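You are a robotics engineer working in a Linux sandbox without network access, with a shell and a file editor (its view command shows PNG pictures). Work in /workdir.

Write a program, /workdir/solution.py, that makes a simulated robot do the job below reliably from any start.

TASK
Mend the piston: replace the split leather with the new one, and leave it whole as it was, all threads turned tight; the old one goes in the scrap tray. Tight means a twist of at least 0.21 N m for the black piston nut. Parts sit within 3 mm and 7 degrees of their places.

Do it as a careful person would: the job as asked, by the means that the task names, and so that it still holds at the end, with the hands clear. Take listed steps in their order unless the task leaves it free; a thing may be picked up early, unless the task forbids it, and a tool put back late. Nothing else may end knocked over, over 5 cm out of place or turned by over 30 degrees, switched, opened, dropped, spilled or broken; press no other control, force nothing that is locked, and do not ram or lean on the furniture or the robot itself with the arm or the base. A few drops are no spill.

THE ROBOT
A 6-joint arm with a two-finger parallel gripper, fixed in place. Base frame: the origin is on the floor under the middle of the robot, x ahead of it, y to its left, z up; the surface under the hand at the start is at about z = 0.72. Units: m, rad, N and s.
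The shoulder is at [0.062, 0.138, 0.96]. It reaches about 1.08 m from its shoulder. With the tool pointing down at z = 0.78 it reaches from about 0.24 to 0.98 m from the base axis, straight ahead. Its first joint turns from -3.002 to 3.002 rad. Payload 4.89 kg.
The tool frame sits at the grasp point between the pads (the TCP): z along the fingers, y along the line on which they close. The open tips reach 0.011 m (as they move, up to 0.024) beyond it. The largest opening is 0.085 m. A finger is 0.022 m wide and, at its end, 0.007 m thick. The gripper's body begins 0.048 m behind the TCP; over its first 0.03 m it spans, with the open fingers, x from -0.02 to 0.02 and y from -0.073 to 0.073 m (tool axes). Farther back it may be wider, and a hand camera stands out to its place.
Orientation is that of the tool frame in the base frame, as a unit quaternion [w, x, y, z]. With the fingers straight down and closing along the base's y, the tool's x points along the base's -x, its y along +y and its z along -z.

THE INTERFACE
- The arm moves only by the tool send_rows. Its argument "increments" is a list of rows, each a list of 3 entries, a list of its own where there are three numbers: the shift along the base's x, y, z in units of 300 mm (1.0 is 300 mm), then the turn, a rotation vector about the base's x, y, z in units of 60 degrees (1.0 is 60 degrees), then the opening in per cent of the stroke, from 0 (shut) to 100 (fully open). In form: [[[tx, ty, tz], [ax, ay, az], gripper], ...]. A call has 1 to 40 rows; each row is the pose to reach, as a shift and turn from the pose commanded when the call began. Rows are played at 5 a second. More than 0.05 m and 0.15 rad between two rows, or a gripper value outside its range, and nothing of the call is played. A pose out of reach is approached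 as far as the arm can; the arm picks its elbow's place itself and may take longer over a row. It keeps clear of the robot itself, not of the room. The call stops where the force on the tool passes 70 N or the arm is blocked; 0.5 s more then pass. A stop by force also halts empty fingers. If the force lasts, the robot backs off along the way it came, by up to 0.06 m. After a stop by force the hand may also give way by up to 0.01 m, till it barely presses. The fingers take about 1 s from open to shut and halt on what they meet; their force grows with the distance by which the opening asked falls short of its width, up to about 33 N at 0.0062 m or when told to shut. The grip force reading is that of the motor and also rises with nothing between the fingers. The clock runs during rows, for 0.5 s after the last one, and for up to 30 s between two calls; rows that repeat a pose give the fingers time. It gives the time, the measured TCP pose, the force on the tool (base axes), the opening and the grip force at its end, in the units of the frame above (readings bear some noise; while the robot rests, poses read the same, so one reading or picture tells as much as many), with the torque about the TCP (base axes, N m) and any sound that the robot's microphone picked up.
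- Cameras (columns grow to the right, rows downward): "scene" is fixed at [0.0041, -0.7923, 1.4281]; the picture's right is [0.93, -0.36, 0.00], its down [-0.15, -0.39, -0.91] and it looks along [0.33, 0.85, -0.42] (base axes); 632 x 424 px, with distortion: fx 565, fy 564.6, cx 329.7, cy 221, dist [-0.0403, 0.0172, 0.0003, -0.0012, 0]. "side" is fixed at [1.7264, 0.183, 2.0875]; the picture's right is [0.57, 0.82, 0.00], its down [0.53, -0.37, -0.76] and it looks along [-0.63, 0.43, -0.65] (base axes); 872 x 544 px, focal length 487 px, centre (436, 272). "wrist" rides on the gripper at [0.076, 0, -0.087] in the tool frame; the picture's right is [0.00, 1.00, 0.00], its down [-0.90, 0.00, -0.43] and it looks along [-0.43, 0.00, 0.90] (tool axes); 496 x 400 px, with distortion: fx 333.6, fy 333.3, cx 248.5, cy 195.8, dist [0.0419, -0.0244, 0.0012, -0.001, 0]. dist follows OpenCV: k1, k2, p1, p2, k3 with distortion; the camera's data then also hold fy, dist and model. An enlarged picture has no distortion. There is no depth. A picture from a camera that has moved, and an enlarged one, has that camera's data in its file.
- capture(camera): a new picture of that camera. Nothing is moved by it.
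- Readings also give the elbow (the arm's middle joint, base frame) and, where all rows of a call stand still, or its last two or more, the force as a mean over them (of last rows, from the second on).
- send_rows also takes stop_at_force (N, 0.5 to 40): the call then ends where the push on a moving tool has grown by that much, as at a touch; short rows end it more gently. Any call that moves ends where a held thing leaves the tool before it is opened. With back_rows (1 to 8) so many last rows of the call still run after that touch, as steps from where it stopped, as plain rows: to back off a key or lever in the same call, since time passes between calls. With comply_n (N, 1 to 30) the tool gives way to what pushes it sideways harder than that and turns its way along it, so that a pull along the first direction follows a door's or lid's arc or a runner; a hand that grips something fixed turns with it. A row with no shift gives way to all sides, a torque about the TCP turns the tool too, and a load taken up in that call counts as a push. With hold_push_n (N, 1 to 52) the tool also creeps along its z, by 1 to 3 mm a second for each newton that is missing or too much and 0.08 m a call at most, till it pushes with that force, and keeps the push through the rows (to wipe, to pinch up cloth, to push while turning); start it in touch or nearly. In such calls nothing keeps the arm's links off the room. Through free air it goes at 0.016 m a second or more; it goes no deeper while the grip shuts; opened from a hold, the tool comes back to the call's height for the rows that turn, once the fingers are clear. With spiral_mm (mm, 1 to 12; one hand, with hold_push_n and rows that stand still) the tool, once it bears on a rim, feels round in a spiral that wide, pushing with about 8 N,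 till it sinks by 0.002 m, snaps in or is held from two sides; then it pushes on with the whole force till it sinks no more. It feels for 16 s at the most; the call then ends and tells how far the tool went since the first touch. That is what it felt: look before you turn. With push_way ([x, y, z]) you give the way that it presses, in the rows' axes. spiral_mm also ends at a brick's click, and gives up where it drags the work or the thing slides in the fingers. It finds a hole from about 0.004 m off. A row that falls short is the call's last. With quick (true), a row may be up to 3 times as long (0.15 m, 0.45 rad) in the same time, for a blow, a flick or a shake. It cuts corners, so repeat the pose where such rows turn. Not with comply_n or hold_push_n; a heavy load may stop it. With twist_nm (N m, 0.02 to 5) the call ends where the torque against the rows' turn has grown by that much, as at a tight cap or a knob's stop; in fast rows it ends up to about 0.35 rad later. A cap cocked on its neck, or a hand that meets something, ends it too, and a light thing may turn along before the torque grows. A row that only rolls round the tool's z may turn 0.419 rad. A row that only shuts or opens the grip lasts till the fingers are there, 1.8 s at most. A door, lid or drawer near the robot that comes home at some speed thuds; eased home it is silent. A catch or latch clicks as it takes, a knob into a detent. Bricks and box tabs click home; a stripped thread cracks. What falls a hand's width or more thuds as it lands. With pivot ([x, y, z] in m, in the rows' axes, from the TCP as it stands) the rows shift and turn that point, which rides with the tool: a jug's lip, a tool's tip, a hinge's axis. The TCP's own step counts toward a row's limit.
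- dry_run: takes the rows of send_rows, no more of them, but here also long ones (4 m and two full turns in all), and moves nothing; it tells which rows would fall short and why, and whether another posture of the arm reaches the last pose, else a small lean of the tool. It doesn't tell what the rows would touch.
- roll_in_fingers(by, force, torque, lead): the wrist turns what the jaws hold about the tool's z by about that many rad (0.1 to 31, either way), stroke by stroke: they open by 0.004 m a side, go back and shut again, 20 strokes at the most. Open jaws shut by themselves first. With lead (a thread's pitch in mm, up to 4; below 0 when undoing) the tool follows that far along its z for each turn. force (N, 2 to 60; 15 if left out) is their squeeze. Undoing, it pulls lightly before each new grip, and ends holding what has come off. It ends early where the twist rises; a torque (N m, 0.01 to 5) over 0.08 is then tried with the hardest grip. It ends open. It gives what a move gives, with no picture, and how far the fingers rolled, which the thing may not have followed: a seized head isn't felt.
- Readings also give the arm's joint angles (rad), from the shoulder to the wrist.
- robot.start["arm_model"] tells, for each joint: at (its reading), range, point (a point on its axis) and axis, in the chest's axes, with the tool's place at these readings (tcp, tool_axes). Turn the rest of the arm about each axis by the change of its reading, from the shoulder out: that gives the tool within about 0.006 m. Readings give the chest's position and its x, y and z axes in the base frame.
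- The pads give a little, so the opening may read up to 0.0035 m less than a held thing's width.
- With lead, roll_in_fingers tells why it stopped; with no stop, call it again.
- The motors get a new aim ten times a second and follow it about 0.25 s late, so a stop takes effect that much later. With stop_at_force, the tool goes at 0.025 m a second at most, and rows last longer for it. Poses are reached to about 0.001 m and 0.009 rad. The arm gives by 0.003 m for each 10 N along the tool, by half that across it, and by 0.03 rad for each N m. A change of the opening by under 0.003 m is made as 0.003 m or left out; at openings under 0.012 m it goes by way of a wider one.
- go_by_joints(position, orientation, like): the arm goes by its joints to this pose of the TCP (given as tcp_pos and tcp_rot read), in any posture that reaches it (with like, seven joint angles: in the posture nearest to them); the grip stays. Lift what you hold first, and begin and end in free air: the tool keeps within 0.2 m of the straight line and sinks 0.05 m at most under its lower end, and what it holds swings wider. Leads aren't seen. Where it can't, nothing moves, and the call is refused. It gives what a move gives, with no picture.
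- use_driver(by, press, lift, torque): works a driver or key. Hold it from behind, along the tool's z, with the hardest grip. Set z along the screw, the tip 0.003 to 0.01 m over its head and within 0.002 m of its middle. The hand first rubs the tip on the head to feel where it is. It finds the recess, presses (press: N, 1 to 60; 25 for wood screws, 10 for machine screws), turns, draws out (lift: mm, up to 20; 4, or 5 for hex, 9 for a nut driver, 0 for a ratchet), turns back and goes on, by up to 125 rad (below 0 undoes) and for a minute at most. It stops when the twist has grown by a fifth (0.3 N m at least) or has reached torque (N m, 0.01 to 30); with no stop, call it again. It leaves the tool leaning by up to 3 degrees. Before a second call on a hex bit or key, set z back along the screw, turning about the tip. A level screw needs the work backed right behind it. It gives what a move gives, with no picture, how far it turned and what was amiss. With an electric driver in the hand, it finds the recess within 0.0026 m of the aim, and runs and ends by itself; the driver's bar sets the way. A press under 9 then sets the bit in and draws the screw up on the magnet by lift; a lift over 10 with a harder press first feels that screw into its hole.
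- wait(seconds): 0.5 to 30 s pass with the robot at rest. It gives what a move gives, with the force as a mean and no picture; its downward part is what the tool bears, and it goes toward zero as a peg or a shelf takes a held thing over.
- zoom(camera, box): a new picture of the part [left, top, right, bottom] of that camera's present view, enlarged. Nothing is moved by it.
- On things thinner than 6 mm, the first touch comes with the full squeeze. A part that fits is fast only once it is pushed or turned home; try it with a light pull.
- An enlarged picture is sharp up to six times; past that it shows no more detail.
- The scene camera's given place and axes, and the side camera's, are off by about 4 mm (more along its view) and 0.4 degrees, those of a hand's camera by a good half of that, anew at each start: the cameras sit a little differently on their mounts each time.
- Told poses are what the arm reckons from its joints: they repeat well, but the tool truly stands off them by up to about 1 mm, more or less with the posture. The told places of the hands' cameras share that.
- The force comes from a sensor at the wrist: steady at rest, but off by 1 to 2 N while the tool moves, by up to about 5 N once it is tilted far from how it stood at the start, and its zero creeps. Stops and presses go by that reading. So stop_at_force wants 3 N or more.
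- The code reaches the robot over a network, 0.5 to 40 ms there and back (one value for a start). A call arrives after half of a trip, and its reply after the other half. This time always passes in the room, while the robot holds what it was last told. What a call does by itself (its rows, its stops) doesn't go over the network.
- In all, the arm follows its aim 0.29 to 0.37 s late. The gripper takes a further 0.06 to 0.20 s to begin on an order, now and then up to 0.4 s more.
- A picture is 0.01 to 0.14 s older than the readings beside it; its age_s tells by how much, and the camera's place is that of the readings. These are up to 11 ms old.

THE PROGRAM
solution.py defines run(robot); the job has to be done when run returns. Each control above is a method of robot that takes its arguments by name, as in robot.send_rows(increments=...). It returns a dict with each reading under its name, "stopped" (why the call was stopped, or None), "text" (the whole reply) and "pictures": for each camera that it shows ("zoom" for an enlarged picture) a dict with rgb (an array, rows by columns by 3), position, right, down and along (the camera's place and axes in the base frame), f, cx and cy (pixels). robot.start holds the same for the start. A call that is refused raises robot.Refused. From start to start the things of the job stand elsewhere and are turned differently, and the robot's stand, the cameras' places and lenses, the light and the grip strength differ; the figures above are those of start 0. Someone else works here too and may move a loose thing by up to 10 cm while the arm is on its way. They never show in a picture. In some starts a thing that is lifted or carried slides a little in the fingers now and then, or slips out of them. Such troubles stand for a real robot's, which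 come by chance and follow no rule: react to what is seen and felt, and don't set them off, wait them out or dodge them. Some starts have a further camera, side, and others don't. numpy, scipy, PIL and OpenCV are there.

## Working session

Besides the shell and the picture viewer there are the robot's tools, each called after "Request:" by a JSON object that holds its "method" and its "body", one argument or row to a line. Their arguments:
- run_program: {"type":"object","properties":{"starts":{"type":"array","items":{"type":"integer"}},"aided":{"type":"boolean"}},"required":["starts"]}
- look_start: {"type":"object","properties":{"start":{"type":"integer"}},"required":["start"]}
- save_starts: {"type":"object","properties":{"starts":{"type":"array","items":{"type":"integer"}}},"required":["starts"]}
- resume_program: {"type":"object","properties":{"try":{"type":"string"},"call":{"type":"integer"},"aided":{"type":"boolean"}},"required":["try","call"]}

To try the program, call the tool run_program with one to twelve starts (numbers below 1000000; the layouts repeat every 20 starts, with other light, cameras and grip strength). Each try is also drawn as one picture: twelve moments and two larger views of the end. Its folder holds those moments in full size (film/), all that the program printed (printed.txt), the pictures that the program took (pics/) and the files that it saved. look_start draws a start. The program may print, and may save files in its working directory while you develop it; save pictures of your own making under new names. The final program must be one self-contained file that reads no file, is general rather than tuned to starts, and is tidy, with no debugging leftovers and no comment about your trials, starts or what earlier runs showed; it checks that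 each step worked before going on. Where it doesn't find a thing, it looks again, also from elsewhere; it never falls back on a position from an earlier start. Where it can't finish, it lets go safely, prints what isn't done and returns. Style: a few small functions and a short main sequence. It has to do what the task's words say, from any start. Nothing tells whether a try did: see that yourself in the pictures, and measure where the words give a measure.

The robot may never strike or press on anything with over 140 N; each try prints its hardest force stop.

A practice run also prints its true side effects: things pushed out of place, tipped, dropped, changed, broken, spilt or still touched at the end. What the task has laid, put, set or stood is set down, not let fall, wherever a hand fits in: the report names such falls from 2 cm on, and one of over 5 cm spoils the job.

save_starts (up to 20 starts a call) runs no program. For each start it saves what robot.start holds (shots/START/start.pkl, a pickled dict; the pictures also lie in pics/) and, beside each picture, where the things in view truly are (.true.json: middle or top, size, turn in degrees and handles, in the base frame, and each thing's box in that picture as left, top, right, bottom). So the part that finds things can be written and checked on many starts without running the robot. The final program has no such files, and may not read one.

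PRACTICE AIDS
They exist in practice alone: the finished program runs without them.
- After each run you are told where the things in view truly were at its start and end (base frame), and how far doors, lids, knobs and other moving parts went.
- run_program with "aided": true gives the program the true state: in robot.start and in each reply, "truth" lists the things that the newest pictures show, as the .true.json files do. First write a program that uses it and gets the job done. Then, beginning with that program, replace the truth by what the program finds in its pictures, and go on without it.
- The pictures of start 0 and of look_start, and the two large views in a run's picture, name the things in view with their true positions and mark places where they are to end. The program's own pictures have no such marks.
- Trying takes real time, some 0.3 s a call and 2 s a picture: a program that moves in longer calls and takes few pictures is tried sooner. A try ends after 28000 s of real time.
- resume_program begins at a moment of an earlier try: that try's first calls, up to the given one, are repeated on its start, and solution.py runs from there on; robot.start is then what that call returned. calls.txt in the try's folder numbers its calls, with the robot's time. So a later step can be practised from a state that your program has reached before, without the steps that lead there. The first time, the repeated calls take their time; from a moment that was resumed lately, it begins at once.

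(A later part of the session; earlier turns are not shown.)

```bash
cd /workdir && wc -l core.py && sed -n 1,420p core.py
```

```text
782 core.py
"""Mend the pump piston: strip the rod, scrap the split leather, rebuild with the new one."""
from collections import namedtuple

import cv2
import numpy as np
from scipy.spatial.transform import Rotation

# Lengths are in metres. seat: the part's foot over the bench when it is assembled. tip: the
# fingertips over its foot when it is held. squeeze: the opening asked for to hold it.
# rims: (radius, depth under its top) of the circular edges that show from above.
Part = namedtuple("Part", "name colour width height seat tip squeeze rims")
CUP_RIMS = ((0.028, 0), (0.0249, 0), (0.0055, 0.009))
NUT = Part("piston nut", "grey", 0.031, 0.015, 0.048, 0.003, 0.022, ((0.0155, 0), (0.0052, 0)))
DISC = Part("valve disc", "red", 0.042, 0.010, 0.038, 0.002, 0.035, ((0.021, 0), (0.0055, 0)))
SPREADER = Part("spreader", "yellow", 0.034, 0.020, 0.018, 0.011, 0.025,
                ((0.017, 0), (0.0055, 0), (0.022, 0.012)))
OLD = Part("split leather", "black", 0.056, 0.012, 0.015, 0.002, 0.049, CUP_RIMS)
NEW = Part("new leather", "yellow", 0.056, 0.012, 0.015, 0.002, 0.049, CUP_RIMS)
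UPSIDE_DOWN = {NUT: NUT._replace(rims=((0.0093, 0), (0.0052, 0), (0.0155, 0.004))),
               SPREADER: SPREADER._replace(width=0.044, rims=((0.022, 0), (0.0055, 0))),
               OLD: OLD._replace(rims=((0.028, 0), (0.0055, 0))),
               NEW: NEW._replace(rims=((0.028, 0), (0.0055, 0)))}
Pose = namedtuple("Pose", "part top normal squash agreement")

ROD_TOP = 0.061
PITCH_MM = 1.5
TORQUES = [0.45] * 5 + [0.33] * 3  # N m, well over the 0.21 asked; the lower one is for fingers that slip
TRAY_SIZE, TRAY_RIM, TRAY_FLOOR = (0.085, 0.110), 0.022, 0.004
OPEN, REACH = 0.085, 0.95
CARRY, CLOSE, HOVER, TURNING, OVERVIEW, HIGH = 0.032, 0.08, 0.11, 0.16, 0.25, 0.33
NEIGHBOUR = np.array([-0.025, -0.34])  # from the piston to the corner of the next workplace, where things stand tall
VANTAGES = [(x, y) for x in (0.57, 0.72, 0.42) for y in (0.25, 0.0, 0.5, -0.25)]
PROBES = [[spread * np.sqrt(k) * np.array([1.4 * np.cos(2.4 * k + phase), np.sin(2.4 * k + phase)]) for k in range(8)]
          for spread, phase in ((0.0003, 0), (0.00045, 1), (0.0006, 2))]  # sunflower patterns round the rod's axis
SWING = np.radians([-55, 35])  # leans a quarter turn apart that keep the hand and its camera off the bench
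FLAT = Rotation.identity()
FALLEN = [(FLAT, 0.012)] + [(Rotation.from_euler("xz", [lean, way], degrees=True), 0)
                            for lean in (20, 35, 50) for way in range(0, 360, 20)]  # turns and lifts off the bench
TRIES = 8
UP = np.array([0.0, 0.0, 1.0])


class Unfinished(Exception):
    """A step could not be done."""


def at(xy, z):
    return np.array([xy[0], xy[1], z])


def apart(a, b):
    return np.hypot(a[0] - b[0], a[1] - b[1])


def tilt(pose):
    return np.degrees(np.arccos(min(1.0, pose.normal[2])))


def leaning(pose):
    """A leaning part may show edge-on from elsewhere, so one good sight of it has to do."""
    return tilt(pose) > 10 and support(pose, 0.78) > 0


def attitude(yaw, lean):
    """The tool pointing down, turned by yaw and leaning back about the line on which it closes."""
    return Rotation.from_euler("yz", [-lean, yaw]) * Rotation.from_quat([0, 1, 0, 0])


def tip_reach(opening):
    """How far the fingertips stand beyond the TCP."""
    return np.interp(opening, [0.009, 0.030, 0.042, 0.056, 0.068, 0.085],
                     [0.0241, 0.0232, 0.0218, 0.0192, 0.0165, 0.0106])


# ---------------------------------------------------------------- seeing

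class View:
    """A wrist picture with its camera model; shift corrects the camera's told place."""

    def __init__(self, reply, shift):
        self.pic = next(iter(reply["pictures"].values()))
        self.axes = np.array([self.pic[k] for k in ("right", "down", "along")])
        self.eye = np.array(self.pic["position"]) + shift @ self.axes
        self.rgb = self.pic["rgb"].astype(np.float32)

    def pixel(self, points):
        pic, cam = self.pic, (points - self.eye) @ self.axes.T
        x, y = (np.clip(cam[..., i] / np.maximum(cam[..., 2], 1e-3), -1.3, 1.3) for i in (0, 1))
        k1, k2, p1, p2, k3 = pic.get("dist", np.zeros(5))
        q = x * x + y * y
        k = 1 + np.minimum(q, 1) * (k1 + np.minimum(q, 1) * (k2 + np.minimum(q, 1) * k3))
        return (pic["cx"] - 0.5 + pic["f"] * (x * k + 2 * p1 * x * y + p2 * (q + 2 * x * x)),
                pic["cy"] - 0.5 + pic.get("fy", pic["f"]) * (y * k + p1 * (q + 2 * y * y) + 2 * p2 * x * y))

    def sample(self, points):
        u, v = self.pixel(points)
        return cv2.remap(self.rgb, u.astype(np.float32), v.astype(np.float32), cv2.INTER_LINEAR,
                         borderMode=cv2.BORDER_REPLICATE)

    def on_level(self, point, z):
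        """Where the line of sight through the point meets the level z."""
        sight = point - self.eye
        return self.eye + sight * (z - self.eye[2]) / sight[2]

    def settle(self, pose, z, slack):
        """The pose, slid along its line of sight to the height z if it is within slack of that."""
        if abs(pose.top[2] - z) > slack or tilt(pose) > 4.5:
            return pose
        return pose._replace(top=self.on_level(pose.top, z), normal=UP)

    def shows(self, points):
        u, v = self.pixel(points)
        return (u > 0) & (v > 0) & (u < self.rgb.shape[1] - 1) & (v < self.rgb.shape[0] - 1)


def tones(rgb):
    """Log red over green, log blue over green and log brightness."""
    r, g, b = np.moveaxis(np.log(rgb + 8), -1, 0)
    return np.stack([r - g, b - g, g], -1)


def wood_tone(view):
    """The commonest tone in the part of the picture that the fingers leave free."""
    seen = tones(view.rgb[:int(0.6 * len(view.rgb)):4, ::4]).reshape(-1, 3)
    tone = np.median(seen, 0)
    for _ in range(4):
        alike = (np.abs(seen - tone)[:, :2].max(1) < 0.06) & (seen[:, 2] > tone[2] - 0.25)
        if alike.any():
            tone = np.median(seen[alike], 0)
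    return tone


CELL = 0.002


def plan(view, z):
    """The picture laid flat on the level z: its points, and masks of the colours there."""
    height = view.eye[2] - z
    middle = view.eye + view.axes[2] * height / -view.axes[2, 2]
    steps = np.arange(-height, height, CELL)
    x, y = np.meshgrid(middle[0] + steps, middle[1] + steps, indexing="ij")
    points = np.dstack([x, y, np.full_like(x, z)])
    shown = view.shows(points)
    red, blue, light = np.moveaxis(tones(cv2.medianBlur(view.sample(points), 3)) - wood_tone(view), -1, 0)
    masks = {"red": red > 0.42,
             "yellow": (blue < -0.17) & (red < 0.55),
             "blue": (blue > 0.24) & (red < -0.15),
             "grey": (np.abs(red + 0.05) < 0.12) & (light < -0.15) & (light - 5 * blue < -0.65),
             "black": (np.abs(red) < 0.25) & (light < -0.6),
             "wood": (np.abs(red) < 0.08) & (np.abs(blue + 0.015) < 0.08) & (np.abs(light + 0.05) < 0.45),
             "shown": shown}
    return points, {name: (mask & shown).astype(np.float32) for name, mask in masks.items()}


def ring_mean(mask, inner, outer):
    n = int(outer / CELL) + 1
    radius = np.hypot(*np.mgrid[-n:n + 1, -n:n + 1]) * CELL
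    kernel = ((radius >= inner) & (radius <= outer)).astype(np.float32)
    return cv2.filter2D(mask, -1, kernel / kernel.sum(), borderType=cv2.BORDER_CONSTANT)


def peaks(points, score, least, spacing, count):
    """The best places of a score map, in their order and apart from each other."""
    found = []
    while len(found) < count and score.max() > least:
        found.append(points[np.unravel_index(score.argmax(), score.shape)])
        score = np.where(np.linalg.norm(points - found[-1], axis=-1) < spacing, -np.inf, score)
    return found


def candidates(view, part, top_z):
    """Round patches of the part's colour and size."""
    points, masks = plan(view, top_z)
    mask, radius = masks[part.colour], max(part.rims)[0]
    score = ring_mean(mask, 0.007, radius - 0.002) - ring_mean(mask, radius + 0.004, radius + 0.010)
    return peaks(points, score * (np.linalg.norm(points[..., :2], axis=-1) < REACH), 0.45, 0.025, 4)


def rim_points(part, top, turn, count):
    """Points on the part's rims, with their outward directions."""
    angle = np.arange(count) * 2 * np.pi / count
    out = turn.apply(np.c_[np.cos(angle), np.sin(angle), 0 * angle])
    points = [top + radius * out - depth * turn.apply(UP) for radius, depth in part.rims]
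    return np.vstack(points), np.tile(out, (len(part.rims), 1))


def edge_offsets(view, points, out, band):
    """Where the sharpest edge lies along each outward line, and its contrast."""
    along = np.linspace(-band, band, 33)
    strips = cv2.GaussianBlur(view.sample(points[:, None] + out[:, None] * along[:, None]), (7, 1), 1.2)
    slope = np.linalg.norm(np.gradient(strips, axis=1), axis=2)
    row, best = np.arange(len(points)), slope[:, 1:-1].argmax(1) + 1
    before, peak, after = (slope[row, best + i] for i in (-1, 0, 1))
    fine = np.clip(0.5 * (before - after) / np.minimum(before - 2 * peak + after, -1e-6), -0.5, 0.5)
    return along[best] + fine * (along[1] - along[0]), peak


def fit_part(view, part, guess, squash=0.0, turn=FLAT):
    """The pose that lays the part's rims on the picture's edges, with the share of each rim that agrees.

    squash is the share by which the grip narrows the part. If it is None, it is fitted
    instead of the part's height and tilt.
    """
    damping = np.diag([1e-3, 1e-3, *([1e4, 1e2, 1e2, 1e-6] if squash is None else [1e-2, 2e-5, 2e-5, 1e2])])
    squash, across = 0.04 if squash is None else squash, view.axes[0]
    points, out = rim_points(part, np.zeros(3), turn, 36)
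    points -= squash * np.outer(points @ across, across)
    steps = np.arange(-0.009, 0.0091, 0.00075)
    tops = guess + np.array([[x, y, 0] for x in steps for y in steps])
    inside, outside = (view.sample(tops[:, None] + points + side * out) for side in (-0.0008, 0.0008))
    top = tops[np.minimum(np.linalg.norm(inside - outside, axis=2), 40).mean(1).argmax()]
    for band in (0.002, 0.0015, 0.0012, 0.001, 0.0008, 0.0008):
        points, out = rim_points(part, top, turn, 90)
        narrowing = -np.outer((points - top) @ across, across)
        points += squash * narrowing
        offset, contrast = edge_offsets(view, points, out, band)
        normal, ray = turn.apply(UP), points - view.eye
        seen = out - np.outer((out * ray).sum(1) / (ray @ normal), normal)
        slopes = np.c_[seen, np.cross(points - top, seen)[:, :2], (seen * narrowing).sum(1)]
        left = offset
        for _ in range(8):
            weight = np.minimum(contrast / 2, 1) / (1 + (5 * left / band) ** 2) ** 2
            step = np.linalg.solve(slopes.T @ (slopes * weight[:, None]) + damping, slopes.T @ (weight * offset))
            left = offset - slopes @ step
        top, turn, squash = top + step[:3], Rotation.from_rotvec([*step[3:5], 0]) * turn, squash + step[5]
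    agree = (np.abs(left) < 0.00025) & (contrast > 0.6)
    return Pose(part, top, turn.apply(UP), squash, agree.reshape(-1, 90).mean(1))


def support(pose, share):
    """By how much the fitted rims agree with the picture beyond that share of their length."""
    return np.array(pose.part.rims)[:, 0] @ (pose.agreement - share)


def fit_loose(view, part, guess, bench):
    """Fit a part on the bench. One that has fallen may be upside down, lie on another or lean on something."""
    def fit(shape, turn, lift):
        normal = turn.apply(UP)
        z = bench + lift + part.width / 2 * np.hypot(*normal[:2]) + part.height * normal[2]
        return fit_part(view, shape, view.on_level(guess, z), turn=turn)

    for starts in ([(FLAT, 0)], FALLEN):
        poses = [fit(shape, *start) for shape in {part, UPSIDE_DOWN.get(part, part)} for start in starts]
        best = max(poses, key=lambda pose: support(pose, 0.5))
        if support(best, 0.78) > 0:
            return best
    return fit(part, FLAT, 0)


def find_tray(view, bench):
    """The scrap tray's middle and yaw, or None. What the hand hides counts neither way."""
    points, masks = plan(view, bench + TRAY_RIM)
    vote = 2 * masks["blue"] - masks["shown"] * (1 - masks["black"] * (1 - masks["blue"]))
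    x, y = np.mgrid[-42:43, -42:43] * CELL
    best, found = 0.3, None
    for yaw in np.radians(np.arange(-90, 90, 4)):
        beyond = np.maximum(np.abs(x * np.cos(yaw) + y * np.sin(yaw)) - TRAY_SIZE[0] / 2,
                            np.abs(y * np.cos(yaw) - x * np.sin(yaw)) - TRAY_SIZE[1] / 2)
        kernel = ((beyond <= 0) / np.sum(beyond <= 0)).astype(np.float32)
        score = cv2.filter2D(vote, -1, kernel, borderType=cv2.BORDER_CONSTANT)
        if score.max() > best:
            best, found = score.max(), (points[score > score.max() - 0.005].mean(0)[:2], yaw)
    return found


def clutter(masks):
    """What is seen and is not bare bench, without thin lines such as the joints of the planks."""
    return cv2.morphologyEx(masks["shown"] - masks["wood"], cv2.MORPH_OPEN, np.ones((4, 4), np.uint8))


def free_spots(view, bench, axis):
    """Bare places on the bench, the handiest first."""
    points, masks = plan(view, bench)
    room = cv2.distanceTransform((masks["shown"] - clutter(masks) > 0.5).astype(np.uint8), cv2.DIST_L2, 5) * CELL
    away = np.linalg.norm(points[..., :2] - axis, axis=-1)
    score = 2 * np.minimum(room, 0.07) - np.linalg.norm(points[..., :2] - axis + [0.12, 0], axis=-1)
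    return peaks(points, np.where((room > 0.045) & (away > 0.11) & (away < 0.24), score, -1), -1, 0.07, 4)


def awkwardness(view, pose):
    """A function of the hand's yaw that grows where the fingers come near other things or meet the part askew."""
    part = pose.part
    points, masks = plan(view, pose.top[2])
    near = points[clutter(masks) > 0.5][:, :2] - pose.top[:2]
    near = near[np.linalg.norm(near, axis=1) > max(part.rims)[0] + 0.007]

    def cost(yaw):
        closing = np.array([-np.sin(yaw), np.cos(yaw)])
        across = np.abs(near @ [np.cos(yaw), np.sin(yaw)]) - 0.011
        along = np.abs(near @ closing) - part.width / 2 - 0.014
        gap = np.hypot(np.maximum(across, 0), 0.5 * np.maximum(along, 0))
        return np.exp(-(gap / 0.008) ** 2).sum() + 3 * abs(yaw) + 3000 * (pose.normal[:2] @ closing) ** 2

    return cost


def clearance(xy, yaw, lean, axis):
    """How far hand, camera and forearm stay from the rod and the next workplace, with the fingertips down at xy."""
    x, y, z = attitude(yaw, lean).as_matrix().T
    wrist = at(xy, 0) - 0.262 * z
    heading = np.arctan2(wrist[1], wrist[0] - 0.06) - np.arcsin(0.127 / apart(wrist, (0.06, 0)))
    left = np.array([-np.sin(heading), np.cos(heading), 0])
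    back = np.cross(left, z)
    forearm_end = wrist + 0.1 * back / np.linalg.norm(back) - 0.127 * left
    knuckles = [at(xy, 0) - 0.08 * z + side * y for side in (-0.06, 0.06)]
    camera = [at(xy, 0) - 0.107 * z + 0.076 * x + side * y for side in (-0.03, 0, 0.03)]
    corner = axis + NEIGHBOUR
    gaps = [max(corner[0] - p[0], p[1] - corner[1]) - size
            for points, size in (([forearm_end], 0.065), (knuckles + camera, 0.02)) for p in points]
    return min(gaps + [max(apart(p, axis), p[2] - ROD_TOP + 0.01) - 0.03 for p in camera])


def best_attitude(xy, axis, yaws, cost):
    """The yaw and lean for working at xy: upright if that leaves room, and with the least cost of the yaw."""
    options = [(yaw, lean) for yaw in yaws for lean in np.radians([0, 8, 14, 20, 25, 30])]
    return min(options, key=lambda o: cost(o[0]) + 40 * o[1] + 4000 * max(0, 0.015 - clearance(xy, *o, axis)))


def swinging_place(spots, axis):
    """The spot and yaw at which the hand can lean to both sides, across the arm, farthest from everything."""
    def room(spot, yaw):
        from_piston = abs((axis - spot[:2]) @ [np.sin(yaw), -np.cos(yaw)]) - 0.1
        return min(from_piston, *(clearance(spot, yaw, lean, axis) for lean in SWING))

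    places = [(spot, np.arctan2(spot[1], spot[0]) + np.radians(turn)) for spot in spots for turn in (70, 90, 110)]
    return max(places, key=lambda place: room(*place))


# ---------------------------------------------------------------- moving

class Hand:
    """The arm, with its tool pointing down. aim and aim_rot follow the commanded pose, from which rows count."""

    def __init__(self, robot):
        self.robot, self.asked = robot, OPEN
        self.note(robot.start)
        self.aim, self.aim_rot = self.pos, self.rot

    def note(self, reply):
        w, x, y, z = reply["tcp_rot"]
        self.pos, self.rot = np.array(reply["tcp_pos"]), Rotation.from_quat([x, y, z, w])
        self.yaw = reply["joint angles"][0] - reply["joint angles"][-1]
        self.opening, self.force, self.load = reply["opening"], reply["grasp_force"], np.array(reply["contact_force"])
        return reply["stopped"]

    def settle(self):
        """Let the arm come to rest after a call that has moved its commanded pose."""
        self.note(self.robot.wait(seconds=0.5))
        self.aim, self.aim_rot = self.pos, self.rot

    def play(self, shifts, turns, **options):
        rows = [[list(shift / 0.3), list(turn / np.radians(60)), min(100.0, 100 * self.asked / OPEN)]
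                for shift, turn in zip(shifts, turns)]
        stopped = self.note(self.robot.send_rows(increments=rows + rows[-1:], **options))
        self.aim, self.aim_rot = self.aim + shifts[-1], Rotation.from_rotvec(turns[-1]) * self.aim_rot
        miss, turn_miss = self.pos - self.aim, (self.rot * self.aim_rot.inv()).as_rotvec()
        if stopped or np.linalg.norm(miss) > 0.005:
            self.settle()
        elif np.linalg.norm(self.load) < 2.5:  # a free arm rests scattered round its commanded pose
            self.aim, self.aim_rot = self.aim + 0.25 * miss, Rotation.from_rotvec(0.25 * turn_miss) * self.aim_rot
        return stopped

    def move(self, *path, yaw=None, lean=0.0, step=0.04, **options):
        """Go through the points of path, turning to yaw on the way. Tells why it stopped, if it did."""
        if yaw is not None and abs(yaw - self.yaw) > 2.5:
            self.move(self.pos, yaw=(yaw + self.yaw) / 2)
        turn = np.zeros(3) if yaw is None else (attitude(yaw, lean) * self.aim_rot.inv()).as_rotvec()
        corners = np.array([self.aim, *path]) - self.aim
        lengths = np.r_[0, np.cumsum(np.linalg.norm(np.diff(corners, axis=0), axis=1))]
        count = int(min(39, max(lengths[-1] / step, np.linalg.norm(turn) / 0.14) + 1))
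        shares = np.arange(1, count + 1) / count
        shifts = np.array([np.interp(shares * lengths[-1], lengths, c) for c in corners.T]).T
        return self.play(shifts, np.outer(shares, turn), **options)

    def feel(self, point, force=4):
        """Go slowly towards point; tells whether something stopped the hand."""
        return bool(self.move(point, step=0.003, stop_at_force=force))

    def grip(self, opening):
        self.asked = opening
        self.play(np.zeros((3, 3)), np.zeros((3, 3)))

    def leans(self):
        return np.linalg.norm(self.rot.apply(UP)[:2]) > 0.07

    def holds(self, part):
        return self.force > 4 and self.opening > part.squeeze

    def roll(self, by, **options):
        """Screw the gripped nut on (by > 0) or off; tells why it stopped, if it did."""
        stopped = self.note(self.robot.roll_in_fingers(by=by, force=30, lead=np.sign(by) * PITCH_MM, **options))
        self.settle()
        self.asked = NUT.squeeze if self.holds(NUT) else self.opening
        return stopped


class Job:
    """The hand and what it has found out about the bench."""

    def __init__(self, robot):
        self.robot, self.hand = robot, Hand(robot)
        self.bench = 0.72
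        self.shift = np.zeros(3)
        self.axis = self.tray = self.view = self.held = None
        self.last_seen, self.spots, self.tight = {}, [], False

    # ------------------------------------------------------------ looking

    def hover(self, xy, height, yaw, lean):
        """Bring the open hand over xy, at a level that suits the length of the way and the turn."""
        hand, goal = self.hand, at(xy, self.bench + height)
        if height < HIGH and not lean and goal[0] > self.axis[0] + NEIGHBOUR[0] - 0.05:
            goal[1] = max(goal[1], self.axis[1] + NEIGHBOUR[1] + 0.095)
        way, turning = apart(hand.pos, goal), (attitude(yaw, lean) * hand.rot.inv()).magnitude() > 0.1
        clear = HIGH if way > 0.22 else TURNING if turning else HOVER if way > 0.015 else 0
        level = max(hand.pos[2], goal[2], self.bench + clear)
        if turning:
            hand.move(at(hand.pos, level))
            hand.move(at(goal, level), yaw=yaw, lean=lean)
        hand.asked = OPEN
```

```bash
cd /workdir && sed -n 421,900p core.py
```

```text
        hand.move(at(hand.pos, level), at(goal, level), goal, yaw=yaw, lean=lean)

    def look(self, xy=None, height=HOVER, yaw=0.0, lean=0.0):
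        """Take a picture, first going over xy with the empty hand if that is given."""
        if xy is not None:
            self.hover(xy, height, yaw, lean)
        self.view = View(self.robot.capture(camera="wrist"), self.shift)
        return self.view

    def measure(self, part, guess, loose=False, squash=0.0):
        """The part's pose from an enlarged picture around the guess of its top, or None."""
        view = self.view
        if not view.shows(guess):
            return None
        half = view.pic["f"] * (max(part.rims)[0] + 0.010) / ((guess - view.eye) @ view.axes[2])
        box = np.tile(view.pixel(guess), 2) + [-half, -half, half, half]
        box = np.clip(box, 0, np.tile(view.rgb.shape[1::-1], 2))
        close = View(self.robot.zoom(camera="wrist", box=[int(b) for b in box]), self.shift)
        pose = fit_loose(close, part, guess, self.bench) if loose else fit_part(close, part, guess, squash)
        if support(pose, 0.6) > 0 and abs(pose.top[2] - guess[2]) < 0.025:
            return view.settle(pose, self.bench + part.height, 0.007)
        return None

    def spot(self, part, foot=0.0):
        """The part's pose in the last picture, with its foot at that height over the bench, or None."""
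        guesses = candidates(self.view, part, self.bench + foot + part.height)
        return next(filter(None, (self.measure(part, guess, loose=not foot) for guess in guesses)), None)

    def search(self, name, detect, near=None):
        """Look from one place after another till detect finds the thing."""
        places = VANTAGES
        if near is not None:
            places = [near - [0.06, 0], near + [0.04, 0], *sorted(places, key=lambda xy: apart(xy, near - [0.08, 0]))]
        for xy in places:
            self.look(xy, HIGH)
            found = detect()
            if found:
                return found
        raise Unfinished(f"the {name} is nowhere to be seen")

    def seat_top(self, part):
        """Where the part's top is when it is assembled."""
        return at(self.axis, self.bench + part.seat + part.height)

    def on_rod(self, pose):
        return apart(pose.top, self.axis) < 0.005

    def seated(self, part, pose):
        gap = pose.top[2] - self.seat_top(part)[2]
        return pose.part is part and self.on_rod(pose) and abs(gap) < 0.002 and tilt(pose) < 4

    def tightened(self, part, pose):
        return self.tight and self.seated(part, pose)

    def parked(self, _, pose):
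        return any(apart(pose.top, spot) < 0.015 for spot in self.spots)

    def locate(self, part):
        """Hover over the part and give its pose, searching if it is not where it was."""
        for _ in range(TRIES):
            top = self.last_seen[part.name]
            by_rod = apart(top, self.axis) < 0.03
            self.look(top, CLOSE if by_rod else HOVER)
            pose = (by_rod and self.measure(part, self.seat_top(part))
                    or self.measure(part, top, loose=not by_rod) or self.spot(part))
            centred = pose and apart(pose.top, top) < 0.012
            pose = pose or self.search(part.name, lambda: self.spot(part) or self.spot(part, part.seat), top[:2])
            self.last_seen[part.name] = pose.top
            if centred or leaning(pose):
                return pose
        raise Unfinished(f"the {part.name} cannot be made out")

    def locate_tray(self):
        near = None if self.tray is None else self.tray[0]
        self.tray = self.search("scrap tray", lambda: find_tray(self.view, self.bench), near)
        self.tray = find_tray(self.look(self.tray[0], OVERVIEW), self.bench) or self.tray

    def choose_spots(self):
        for aside in (0, 0.1, -0.1):
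            self.spots = free_spots(self.look(self.axis + [-0.15, aside], OVERVIEW), self.bench, self.axis)
            if self.spots:
                return
        raise Unfinished("there is no bare place on the bench for the parts")

    # ------------------------------------------------------------ getting ready

    def survey(self):
        """Find the piston, the new leather and the tray before anything is taken apart."""
        self.axis = self.search("piston", lambda: self.spot(NUT, NUT.seat)).top[:2]
        self.last_seen[NEW.name] = self.search(NEW.name, lambda: self.spot(NEW), self.axis).top
        self.locate_tray()

    def feel_bench(self):
        """Touch a bare place with the open fingertips to learn the bench's height."""
        self.choose_spots()
        for spot in self.spots:
            self.hand.move(at(spot, self.hand.pos[2]), at(spot, self.bench + 0.045))
            touched = self.hand.feel(at(spot, self.bench))
            height = self.hand.pos[2] - tip_reach(OPEN)
            self.hand.move(at(spot, self.bench + HOVER))
            if touched and abs(height - self.bench) < 0.008:
                self.bench = height
                return
        raise Unfinished("the bench's top cannot be felt")

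    def calibrate(self):
        """See the nut from three sides: that gives the camera's true place and the rod's axis."""
        top_z = self.seat_top(NUT)[2]
        self.last_seen[NUT.name] = self.seat_top(NUT)
        guess = self.locate(NUT).top
        rows, sides = [], []
        for yaw in (-np.pi / 2, np.pi / 2, 0.0):
            self.look(guess, CLOSE, yaw)
            pose = self.measure(NUT, at(guess, top_z))
            if not pose:
                raise Unfinished("the piston nut cannot be made out")
            rows.append(np.c_[np.eye(3)[:, :2], -self.view.axes.T])
            sides.append(pose.top - top_z * UP)
        self.shift = np.linalg.lstsq(np.vstack(rows), np.hstack(sides), rcond=None)[0][2:]
        self.axis = (pose.top + self.shift @ self.view.axes)[:2]
        for part in (NUT, DISC, SPREADER, OLD):
            self.last_seen[part.name] = self.seat_top(part)

    # ------------------------------------------------------------ handling

    def line_up(self, part, pose):
        """Turn the hand for a loose part and see that again from close by."""
        cost = awkwardness(self.view, pose)
        self.look(pose.top, CLOSE, *best_attitude(pose.top, self.axis, np.radians(np.arange(-90, 91, 10)), cost))
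        return pose if leaning(pose) else self.measure(part, pose.top, loose=True)

    def pick(self, part, pose):
        """Take hold of the part, unscrewing it if it is the nut on the rod; tells whether it is held."""
        hand, on_rod = self.hand, self.on_rod(pose)
        if on_rod:
            pose = self.view.settle(pose, self.seat_top(part)[2], 0.002)
        else:
            pose = self.line_up(part, pose)
        if not pose or pose.part is not part:
            return False
        middle = pose.top - part.height / 2 * pose.normal
        foot = at(self.axis if on_rod else middle, middle[2] - part.height / 2)
        x, _, z = hand.rot.as_matrix().T
        goal = foot + (part.tip + 0.009 * abs(x[2])) * UP - tip_reach(part.width) * z
        hand.asked = part.width + 0.012
        hand.move(goal + (part.height + 0.008) * UP)
        if hand.feel(goal, 5):
            if hand.pos[2] > goal[2] + 0.005:
                return False
            hand.move(hand.pos + 0.002 * UP)
        hand.grip(part.squeeze)
        self.held = at((0, 0), foot[2] - part.width / 2 * np.hypot(*pose.normal[:2]) - hand.pos[2])
        if part is NUT and on_rod and hand.holds(part):
            self.unscrew(hand.pos[2] - foot[2])
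        return hand.holds(part)

    def unscrew(self, hang):
        """Turn the nut till it comes off its thread; it is then still held."""
        for _ in range(TRIES):
            self.hand.roll(-16)
            if self.hand.holds(NUT):
                return
            self.square_up(min(self.hand.pos[2], self.bench + ROD_TOP + hang))
        raise Unfinished("the piston nut does not come off")

    def square_up(self, z):
        """Bring the open hand back onto the rod's axis, from which rolling lets it drift."""
        self.hand.move(at(self.axis, z + 0.003), at(self.axis, z), yaw=0.3 if abs(self.hand.yaw) < 0.1 else 0.0)

    def carry(self, part, xy, yaw=None, lean=0.0):
        """Carry the held part low over the bench, and higher near the piston; tells whether it is still held."""
        hand = self.hand

        def over(point):
            foot = np.interp(apart(point, self.axis), [0.055, 0.085], [ROD_TOP + 0.008, CARRY])
            return at(point, self.bench + foot - self.held[2])

        if yaw is None and hand.yaw > 2.3:  # unscrewing leaves the wrist near its stop
            yaw = 2.3
        if abs(over(hand.pos)[2] - hand.pos[2]) > 0.002:
            hand.move(over(hand.pos), step=0.008)
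        if hand.holds(part):
            hand.move(*[over(p) for p in np.linspace(hand.pos[:2], xy[:2], 30)], yaw=yaw, lean=lean, step=0.025)
        self.last_seen[part.name] = at(hand.pos, self.bench + part.height)
        return hand.holds(part)

    def let_go(self, part):
        self.hand.grip(part.width + 0.012)
        self.hand.move(at(self.hand.pos, self.bench + HOVER), step=0.02)
        self.held = None

    def set_down(self, part, xy, floor=0.0):
        """Lower the part onto the level floor; tells whether it has left the hand."""
        hand = self.hand
        if self.carry(part, xy):
            touched = hand.feel(at(xy, self.bench + floor + 0.014))
            if hand.holds(part) and not (touched and hand.pos[2] + self.held[2] < self.bench + floor + 0.009):
                return False
        self.let_go(part)
        return True

    def park(self, part):
        if not any(self.set_down(part, spot) for spot in self.spots):
            raise Unfinished(f"the {part.name} cannot be set down")

    def swing(self, part, point, yaw, lean):
        """Lean the hand in the air, then lower the place 8 mm behind its fingertips onto point."""
        hand = self.hand
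        goal = point - (tip_reach(part.width) - 0.008) * attitude(yaw, lean).apply(UP)
        level = max(hand.pos[2], self.bench + 0.055)
        hand.move(at(hand.pos, level), step=0.008)
        hand.move(at(goal, level), yaw=yaw, lean=lean)
        hand.feel(goal)

    def turn_over(self, part):
        """Set the held part down and right it in two quarter turns, standing it on its edge in between."""
        hand = self.hand
        spot, yaw = swinging_place(self.spots, self.axis)
        if not self.set_down(part, spot):
            return self.park(part)
        hand.move(at(spot, self.bench + TURNING), yaw=yaw)
        flat, on_edge = at(spot, self.bench + 0.016), at(spot, self.bench + part.width / 2)
        other_face = (0.027 - part.height) * np.array([np.cos(yaw), np.sin(yaw), 0])
        slant = np.radians(20) if part.name == SPREADER.name else 0  # it rests on both edges of its stepped side
        for start, end, short in ((flat, on_edge, slant), (on_edge + other_face, flat, 0)):
            self.swing(part, start, yaw, SWING[0])
            hand.grip(part.squeeze)
            if hand.holds(part):
                self.swing(part, end, yaw, SWING[1] - short)
            if not hand.holds(part):
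                break
            hand.grip(part.width + 0.012)
        self.let_go(part)

    def scrap(self, part):
        """Set the part down in the tray, after a last look at where that stands."""
        middle, yaw = self.tray
        yaws = [y for y in yaw + np.radians([0, -20, 20, -180, 180]) if abs(y) < 2]
        if not self.carry(part, middle, *best_attitude(middle, self.axis, yaws, lambda y: abs(np.sin(y - yaw)))):
            return self.let_go(part)
        tray = find_tray(self.look(), self.bench)
        if not (tray and apart(tray[0], middle) < 0.012 and self.set_down(part, middle, TRAY_FLOOR)):
            self.park(part)
            self.locate_tray()

    def in_tray(self, part, pose):
        tray = find_tray(self.view, self.bench)
        return bool(tray) and apart(pose.top, tray[0]) < 0.03 and tilt(pose) < 7 and pose.top[2] < self.bench + TRAY_RIM

    def in_hand(self, part, squash):
        self.look()
        return self.measure(part, self.hand.pos + self.held + part.height * UP, squash=squash)

    def sits_well(self, part, squash):
        """See how the part sits in the fingers; tells whether that will do for the rod."""
        pose = self.in_hand(part, squash)
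        if not pose or tilt(pose) > 3.5:
            return False
        pose = self.view.settle(pose, self.hand.pos[2] + self.held[2] + part.height, 0.0012)
        self.held = pose.top - part.height * pose.normal - self.hand.pos
        return np.linalg.norm(self.held[:2]) < (0.002 if part is NUT else 0.006)

    def probe(self, part, offsets):
        """Dab the held part on the rod's top at these offsets; tells whether its hole has found the rod."""
        hand = self.hand
        for offset in offsets:
            mouth = at(self.axis + offset, self.bench + ROD_TOP) - self.held
            hand.move(at(hand.aim, mouth[2] + 0.003), mouth + 0.003 * UP, step=0.003)
            unloaded = hand.load[2]
            hand.move(mouth - 0.002 * UP, step=0.001)
            if hand.load[2] - unloaded < 1.5 or not hand.holds(part):
                return hand.holds(part)
        return False

    def slide_down(self, part, depth):
        """Lower the part along the rod; tells whether its foot got to depth."""
        hand, z = self.hand, self.bench + depth - self.held[2]
        for force in (4, 8):
            hand.feel(at(hand.aim, z - 0.003), force)
            if hand.pos[2] < z + 0.0015 or not hand.holds(part):
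                self.last_seen[part.name] = at(self.axis, self.bench + depth + part.height)
                return hand.holds(part)
        return False

    def slip_on(self, part, depth):
        """Lead the held part onto the rod, till its foot is at depth; tells whether it got there."""
        gripped = not self.hand.leans() and self.in_hand(part, None)
        for offsets in PROBES:
            if not (gripped and self.carry(part, self.axis, 0.0) and self.sits_well(part, gripped.squash)):
                return False
            if self.probe(part, offsets) and self.slide_down(part, depth):
                return True
        return False

    def mount(self, part):
        """Put the held part on the rod; one that sits badly in the fingers is set down for a new grip."""
        hand = self.hand
        if self.slip_on(part, ROD_TOP - 0.004 if part is NUT else part.seat):
            if part is NUT:
                self.screw_down()
        elif hand.holds(part):
            return self.park(part)
        self.let_go(part)

    def screw_down(self):
        """Turn the nut till it has withstood the torque wanted twice in a row."""
        self.last_seen[NUT.name] = self.seat_top(NUT)
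        withstood = False
        for torque in TORQUES:
            stopped = self.hand.roll(16, torque=torque)
            if stopped and (withstood or "torque asked" not in stopped):
                self.tight = "torque asked" in stopped
                return
            withstood = bool(stopped)
            self.square_up(max(self.hand.pos[2], self.bench + NUT.seat + 0.001 + tip_reach(NUT.width)))

    def bring(self, part, deliver, arrived):
        """Pick and deliver the part till a look shows that it has arrived."""
        if part is OLD:
            self.locate_tray()
        self.choose_spots()
        for _ in range(TRIES):
            pose = self.locate(part)
            if arrived(part, pose):
                return
            if not self.pick(pose.part, pose):
                self.let_go(pose.part)
            elif pose.part is part or part is OLD:
                deliver(pose.part)
            else:
                self.turn_over(pose.part)
        if not arrived(part, self.locate(part)):
            raise Unfinished(f"the {part.name} did not get to its place")

    def withdraw(self):
        """Set down whatever is held and lift the hand clear."""
        hand = self.hand
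        if self.held is not None and hand.force > 4:
            hand.feel(at(hand.pos, self.bench + 0.015))
            hand.grip(min(OPEN, hand.opening + 0.012))
        hand.move(at(hand.pos, max(hand.pos[2], self.bench + HIGH)))


def run(robot):
    job = Job(robot)
    steps = [*((part, job.park, job.parked) for part in (NUT, DISC, SPREADER)),
             (OLD, job.scrap, job.in_tray),
             *((part, job.mount, job.seated) for part in (NEW, SPREADER, DISC)),
             (NUT, job.mount, job.tightened)]
    try:
        job.survey()
        job.feel_bench()
        job.calibrate()
        while steps:
            job.bring(*steps[0])
            del steps[0]
        job.bring(OLD, job.scrap, job.in_tray)  # a last look that it still lies there
        print("The piston is mended and the split leather is in the scrap tray.")
    except (Unfinished, robot.Refused) as trouble:
        left = ", ".join(f"{deliver.__name__} the {part.name}" for part, deliver, _ in steps)
        print(f"Stopped: {trouble}. Not done: {left or 'the last look into the scrap tray'}.")
    job.withdraw()
```

```bash
cd /workdir && cp core.py solution.py && cp core.py core_v6.py && python -m pyflakes solution.py; awk 'length>120' solution.py | wc -l
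```

```text
0
python3.13: No module named pyflakes
```

Request:
{"method": "run_program", "body": {
  "starts": [140,141,142,143,144,145,146,147,148,149]
}}

```text
start 140: the program ran to its end; ended at 716 s after 255 calls; force stops 0; side effects: none; picture: runs/034_start140/film.png
truly, at the start (base frame, m): new leather middle [0.612, 0.242, 0.726], turned 106.0 degrees; brass spreader middle [0.78, 0.37, 0.748], turned -90.0 degrees; red valve disc middle [0.78, 0.37, 0.763], turned -90.0 degrees; black piston nut middle [0.78, 0.37, 0.775], turned -90.0 degrees; split leather middle [0.78, 0.37, 0.741], turned -90.0 degrees; scrap top [0.609, 0.011, 0.724], turned -94.0 degrees; bee house leaflet middle [0.851, -0.18, 0.853], turned 90.0 degrees; scrap tray middle [0.609, 0.011, 0.731], turned -94.0 degrees
truly, at the end (base frame, m): new leather middle [0.781, 0.37, 0.741], turned 105.0 degrees; brass spreader middle [0.781, 0.37, 0.748], turned -80.0 degrees; red valve disc middle [0.78, 0.37, 0.763], turned -130.0 degrees; black piston nut middle [0.78, 0.37, 0.775], turned 13.0 degrees; split leather middle [0.608, 0.009, 0.73], turned -97.0 degrees; scrap top [0.609, 0.011, 0.724], turned -94.0 degrees; scrap tray middle [0.609, 0.011, 0.731], turned -94.0 degrees; bee house leaflet middle [0.851, -0.18, 0.853], turned 90.0 degrees
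The piston is mended and the split leather is in the scrap tray.

start 141: the program ran to its end; ended at 673 s after 252 calls; force stops 0; side effects: none; picture: runs/034_start141/film.png
truly, at the start (base frame, m): new leather middle [0.738, 0.199, 0.726], turned 83.0 degrees; brass spreader middle [0.68, 0.32, 0.748], turned -90.0 degrees; red valve disc middle [0.68, 0.32, 0.763], turned -90.0 degrees; black piston nut middle [0.68, 0.32, 0.775], turned -90.0 degrees; split leather middle [0.68, 0.32, 0.741], turned -90.0 degrees; scrap top [0.472, 0.039, 0.724], turned -88.0 degrees; scrap tray middle [0.472, 0.039, 0.731], turned -88.0 degrees
truly, at the end (base frame, m): new leather middle [0.68, 0.32, 0.741], turned 82.0 degrees; brass spreader middle [0.68, 0.32, 0.748], turned -68.0 degrees; red valve disc middle [0.68, 0.32, 0.763], turned -90.0 degrees; black piston nut middle [0.68, 0.32, 0.775], turned 32.0 degrees; split leather middle [0.471, 0.039, 0.73], turned -87.0 degrees; scrap top [0.472, 0.039, 0.724], turned -88.0 degrees; scrap tray middle [0.472, 0.039, 0.731], turned -88.0 degrees
The piston is mended and the split leather is in the scrap tray.

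start 142: the program ran to its end; ended at 750 s after 302 calls; force stops 0; side effects: none; picture: runs/034_start142/film.png
truly, at the start (base frame, m): new leather middle [0.857, 0.261, 0.726], turned 11.0 degrees; brass spreader middle [0.78, 0.42, 0.748], turned -90.0 degrees; red valve disc middle [0.78, 0.42, 0.763], turned -90.0 degrees; black piston nut middle [0.78, 0.42, 0.775], turned -90.0 degrees; split leather middle [0.78, 0.42, 0.741], turned -90.0 degrees; scrap top [0.644, 0.074, 0.724], turned -64.0 degrees; scrap tray middle [0.644, 0.074, 0.731], turned -64.0 degrees; bee house leaflet middle [0.851, -0.13, 0.853], turned 90.0 degrees
truly, at the end (base frame, m): new leather middle [0.78, 0.42, 0.741], turned 11.0 degrees; brass spreader middle [0.781, 0.42, 0.748], turned -94.0 degrees; red valve disc middle [0.781, 0.42, 0.763], turned -112.0 degrees; black piston nut middle [0.78, 0.42, 0.775], turned 11.0 degrees; split leather middle [0.643, 0.072, 0.73], turned -63.0 degrees; scrap top [0.644, 0.074, 0.724], turned -64.0 degrees; scrap tray middle [0.644, 0.074, 0.731], turned -64.0 degrees; bee house leaflet middle [0.851, -0.13, 0.853], turned 90.0 degrees
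The piston is mended and the split leather is in the scrap tray.

start 143: the program ran to its end; ended at 732 s after 271 calls; force stops 0; side effects: none; picture: runs/034_start143/film.png
truly, at the start (base frame, m): new leather middle [0.709, 0.223, 0.726], turned 157.0 degrees; brass spreader middle [0.68, 0.37, 0.748], turned -90.0 degrees; red valve disc middle [0.68, 0.37, 0.763], turned -90.0 degrees; black piston nut middle [0.68, 0.37, 0.775], turned -90.0 degrees; split leather middle [0.68, 0.37, 0.741], turned -90.0 degrees; scrap top [0.537, 0.107, 0.724], turned -111.0 degrees; blue dripper middle [0.674, 0.592, 0.743], turned -90.0 degrees
truly, at the end (base frame, m): new leather middle [0.68, 0.37, 0.741], turned 158.0 degrees; brass spreader middle [0.681, 0.37, 0.748], turned -90.0 degrees; red valve disc middle [0.68, 0.37, 0.763], turned -100.0 degrees; black piston nut middle [0.68, 0.37, 0.775], turned 16.0 degrees; split leather middle [0.536, 0.108, 0.73], turned -112.0 degrees; scrap top [0.537, 0.107, 0.724], turned -111.0 degrees; scrap tray middle [0.537, 0.107, 0.731], turned -111.0 degrees; bee house leaflet middle [0.751, -0.18, 0.853], turned 90.0 degrees
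The piston is mended and the split leather is in the scrap tray.

start 144: the program ran to its end; ended at 665 s after 250 calls; force stops 0; side effects: none; picture: runs/034_start144/film.png
truly, at the start (base frame, m): new leather middle [0.789, 0.253, 0.726], turned 129.0 degrees; brass spreader middle [0.68, 0.27, 0.748], turned -90.0 degrees; red valve disc middle [0.68, 0.27, 0.763], turned -90.0 degrees; black piston nut middle [0.68, 0.27, 0.775], turned -90.0 degrees; split leather middle [0.68, 0.27, 0.741], turned -90.0 degrees; scrap top [0.708, 0.042, 0.724], turned -123.0 degrees; blue dripper middle [0.674, 0.492, 0.743], turned -90.0 degrees; red dripper middle [0.674, 0.538, 0.743], turned -90.0 degrees; blue dripper middle [0.718, 0.492, 0.743], turned -90.0 degrees; green dripper middle [0.718, 0.538, 0.743], turned -90.0 degrees; red dripper middle [0.762, 0.492, 0.743], turned -90.0 degrees; white stopper middle [0.762, 0.538, 0.739], turned -90.0 degrees; white stopper middle [0.806, 0.492, 0.739], turned -90.0 degrees; red dripper middle [0.806, 0.538, 0.743], turned -90.0 degrees
truly, at the end (base frame, m): new leather middle [0.68, 0.27, 0.741], turned 130.0 degrees; brass spreader middle [0.68, 0.27, 0.748], turned -90.0 degrees; red valve disc middle [0.68, 0.269, 0.763], turned -90.0 degrees; black piston nut middle [0.68, 0.27, 0.775], turned -1.0 degrees; split leather middle [0.71, 0.041, 0.73], turned -124.0 degrees; scrap top [0.708, 0.042, 0.724], turned -123.0 degrees; scrap tray middle [0.708, 0.042, 0.731], turned -123.0 degrees; short wall middle [0.965, -0.034, 0.771], turned 180.0 degrees; wire guard middle [0.965, -0.062, 0.771], turned 180.0 degrees; short wall middle [0.965, -0.09, 0.771], turned 180.0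 degrees; bee house leaflet middle [0.751, -0.28, 0.853], turned 90.0 degrees; long wall middle [0.965, -0.118, 0.771], turned 180.0 degrees; short wall middle [0.965, -0.146, 0.771], turned 180.0 degrees
The piston is mended and the split leather is in the scrap tray.

start 145: the program ran to its end; ended at 704 s after 254 calls; force stops 0; side effects: none; picture: runs/034_start145/film.png
truly, at the start (base frame, m): new leather middle [0.698, 0.115, 0.726], turned 129.0 degrees; brass spreader middle [0.73, 0.27, 0.748], turned -90.0 degrees; red valve disc middle [0.73, 0.27, 0.763], turned -90.0 degrees; black piston nut middle [0.73, 0.27, 0.775], turned -90.0 degrees; split leather middle [0.73, 0.27, 0.741], turned -90.0 degrees; scrap top [0.586, -0.129, 0.724], turned -74.0 degrees; scrap tray middle [0.586, -0.129, 0.731], turned -74.0 degrees
truly, at the end (base frame, m): new leather middle [0.73, 0.27, 0.741], turned 129.0 degrees; red valve disc middle [0.73, 0.269, 0.763], turned -100.0 degrees; black piston nut middle [0.73, 0.27, 0.775], turned -3.0 degrees; split leather middle [0.585, -0.129, 0.73], turned -78.0 degrees; scrap top [0.586, -0.129, 0.724], turned -74.0 degrees; scrap tray middle [0.586, -0.129, 0.731], turned -74.0 degrees; bee house leaflet middle [0.801, -0.28, 0.853], turned 90.0 degrees
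The piston is mended and the split leather is in the scrap tray.

start 146: the program ran to its end; ended at 689 s after 254 calls; force stops 0; side effects: none; picture: runs/034_start146/film.png
truly, at the start (base frame, m): new leather middle [0.715, 0.172, 0.726], turned 47.0 degrees; brass spreader middle [0.73, 0.32, 0.748], turned -90.0 degrees; red valve disc middle [0.73, 0.32, 0.763], turned -90.0 degrees; black piston nut middle [0.73, 0.32, 0.775], turned -90.0 degrees; split leather middle [0.73, 0.32, 0.741], turned -90.0 degrees; scrap top [0.626, -0.057, 0.724], turned -102.0 degrees
truly, at the end (base frame, m): new leather middle [0.73, 0.32, 0.741], turned 47.0 degrees; brass spreader middle [0.73, 0.32, 0.748], turned -90.0 degrees; red valve disc middle [0.73, 0.32, 0.763], turned -111.0 degrees; black piston nut middle [0.73, 0.32, 0.775], turned 29.0 degrees; split leather middle [0.624, -0.055, 0.73], turned -100.0 degrees; scrap top [0.626, -0.057, 0.724], turned -102.0 degrees; scrap tray middle [0.626, -0.057, 0.731], turned -102.0 degrees; bee house leaflet middle [0.801, -0.23, 0.853], turned 90.0 degrees
The piston is mended and the split leather is in the scrap tray.

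start 147: the program ran to its end; ended at 699 s after 256 calls; force stops 0; side effects: none; picture: runs/034_start147/film.png
truly, at the start (base frame, m): new leather middle [0.733, 0.052, 0.726], turned -46.0 degrees; brass spreader middle [0.73, 0.22, 0.748], turned -90.0 degrees; red valve disc middle [0.73, 0.22, 0.763], turned -90.0 degrees; black piston nut middle [0.73, 0.22, 0.775], turned -90.0 degrees; split leather middle [0.73, 0.22, 0.741], turned -90.0 degrees; scrap top [0.618, -0.118, 0.724], turned -101.0 degrees; blue dripper middle [0.724, 0.442, 0.743], turned -90.0 degrees; red dripper middle [0.724, 0.488, 0.743], turned -90.0 degrees
truly, at the end (base frame, m): new leather middle [0.731, 0.22, 0.741], turned -46.0 degrees; brass spreader middle [0.73, 0.22, 0.748], turned -60.0 degrees; red valve disc middle [0.73, 0.22, 0.763], turned -21.0 degrees; black piston nut middle [0.73, 0.22, 0.775], turned -2.0 degrees; split leather middle [0.617, -0.118, 0.73], turned -99.0 degrees; scrap top [0.618, -0.118, 0.724], turned -101.0 degrees; scrap tray middle [0.618, -0.118, 0.731], turned -101.0 degrees; bee house leaflet middle [0.801, -0.33, 0.853], turned 90.0 degrees
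The piston is mended and the split leather is in the scrap tray.

start 148: the program ran to its end; ended at 693 s after 252 calls; force stops 0; side effects: none; picture: runs/034_start148/film.png
truly, at the start (base frame, m): new leather middle [0.665, 0.236, 0.726], turned -94.0 degrees; brass spreader middle [0.63, 0.32, 0.748], turned -90.0 degrees; red valve disc middle [0.63, 0.32, 0.763], turned -90.0 degrees; black piston nut middle [0.63, 0.32, 0.775], turned -90.0 degrees; split leather middle [0.63, 0.32, 0.741], turned -90.0 degrees; scrap top [0.526, 0.063, 0.724], turned -70.0 degrees
truly, at the end (base frame, m): new leather middle [0.63, 0.321, 0.741], turned -45.0 degrees; brass spreader middle [0.631, 0.32, 0.748], turned -90.0 degrees; red valve disc middle [0.63, 0.32, 0.763], turned -110.0 degrees; black piston nut middle [0.63, 0.32, 0.775], turned 11.0 degrees; split leather middle [0.525, 0.064, 0.73], turned -68.0 degrees; scrap top [0.526, 0.063, 0.724], turned -70.0 degrees; scrap tray middle [0.526, 0.063, 0.731], turned -70.0 degrees; bee house leaflet middle [0.701, -0.23, 0.853], turned 90.0 degrees
The piston is mended and the split leather is in the scrap tray.

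start 149: the program ran to its end; ended at 720 s after 254 calls; force stops 0; side effects: none; picture: runs/034_start149/film.png
truly, at the start (base frame, m): new leather middle [0.711, 0.284, 0.726], turned -75.0 degrees; brass spreader middle [0.83, 0.32, 0.748], turned -90.0 degrees; red valve disc middle [0.83, 0.32, 0.763], turned -90.0 degrees; black piston nut middle [0.83, 0.32, 0.775], turned -90.0 degrees; split leather middle [0.83, 0.32, 0.741], turned -90.0 degrees; scrap top [0.678, 0.086, 0.724], turned -73.0 degrees; bee house leaflet middle [0.901, -0.23, 0.853], turned 90.0 degrees; scrap tray middle [0.678, 0.086, 0.731], turned -73.0 degrees
truly, at the end (base frame, m): new leather middle [0.83, 0.32, 0.741], turned -75.0 degrees; brass spreader middle [0.83, 0.32, 0.748], turned -50.0 degrees; red valve disc middle [0.83, 0.32, 0.763], turned -90.0 degrees; black piston nut middle [0.83, 0.32, 0.775], turned 29.0 degrees; split leather middle [0.68, 0.087, 0.73], turned -72.0 degrees; scrap top [0.678, 0.086, 0.724], turned -73.0 degrees; scrap tray middle [0.678, 0.086, 0.731], turned -73.0 degrees
The piston is mended and the split leather is in the scrap tray.
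```

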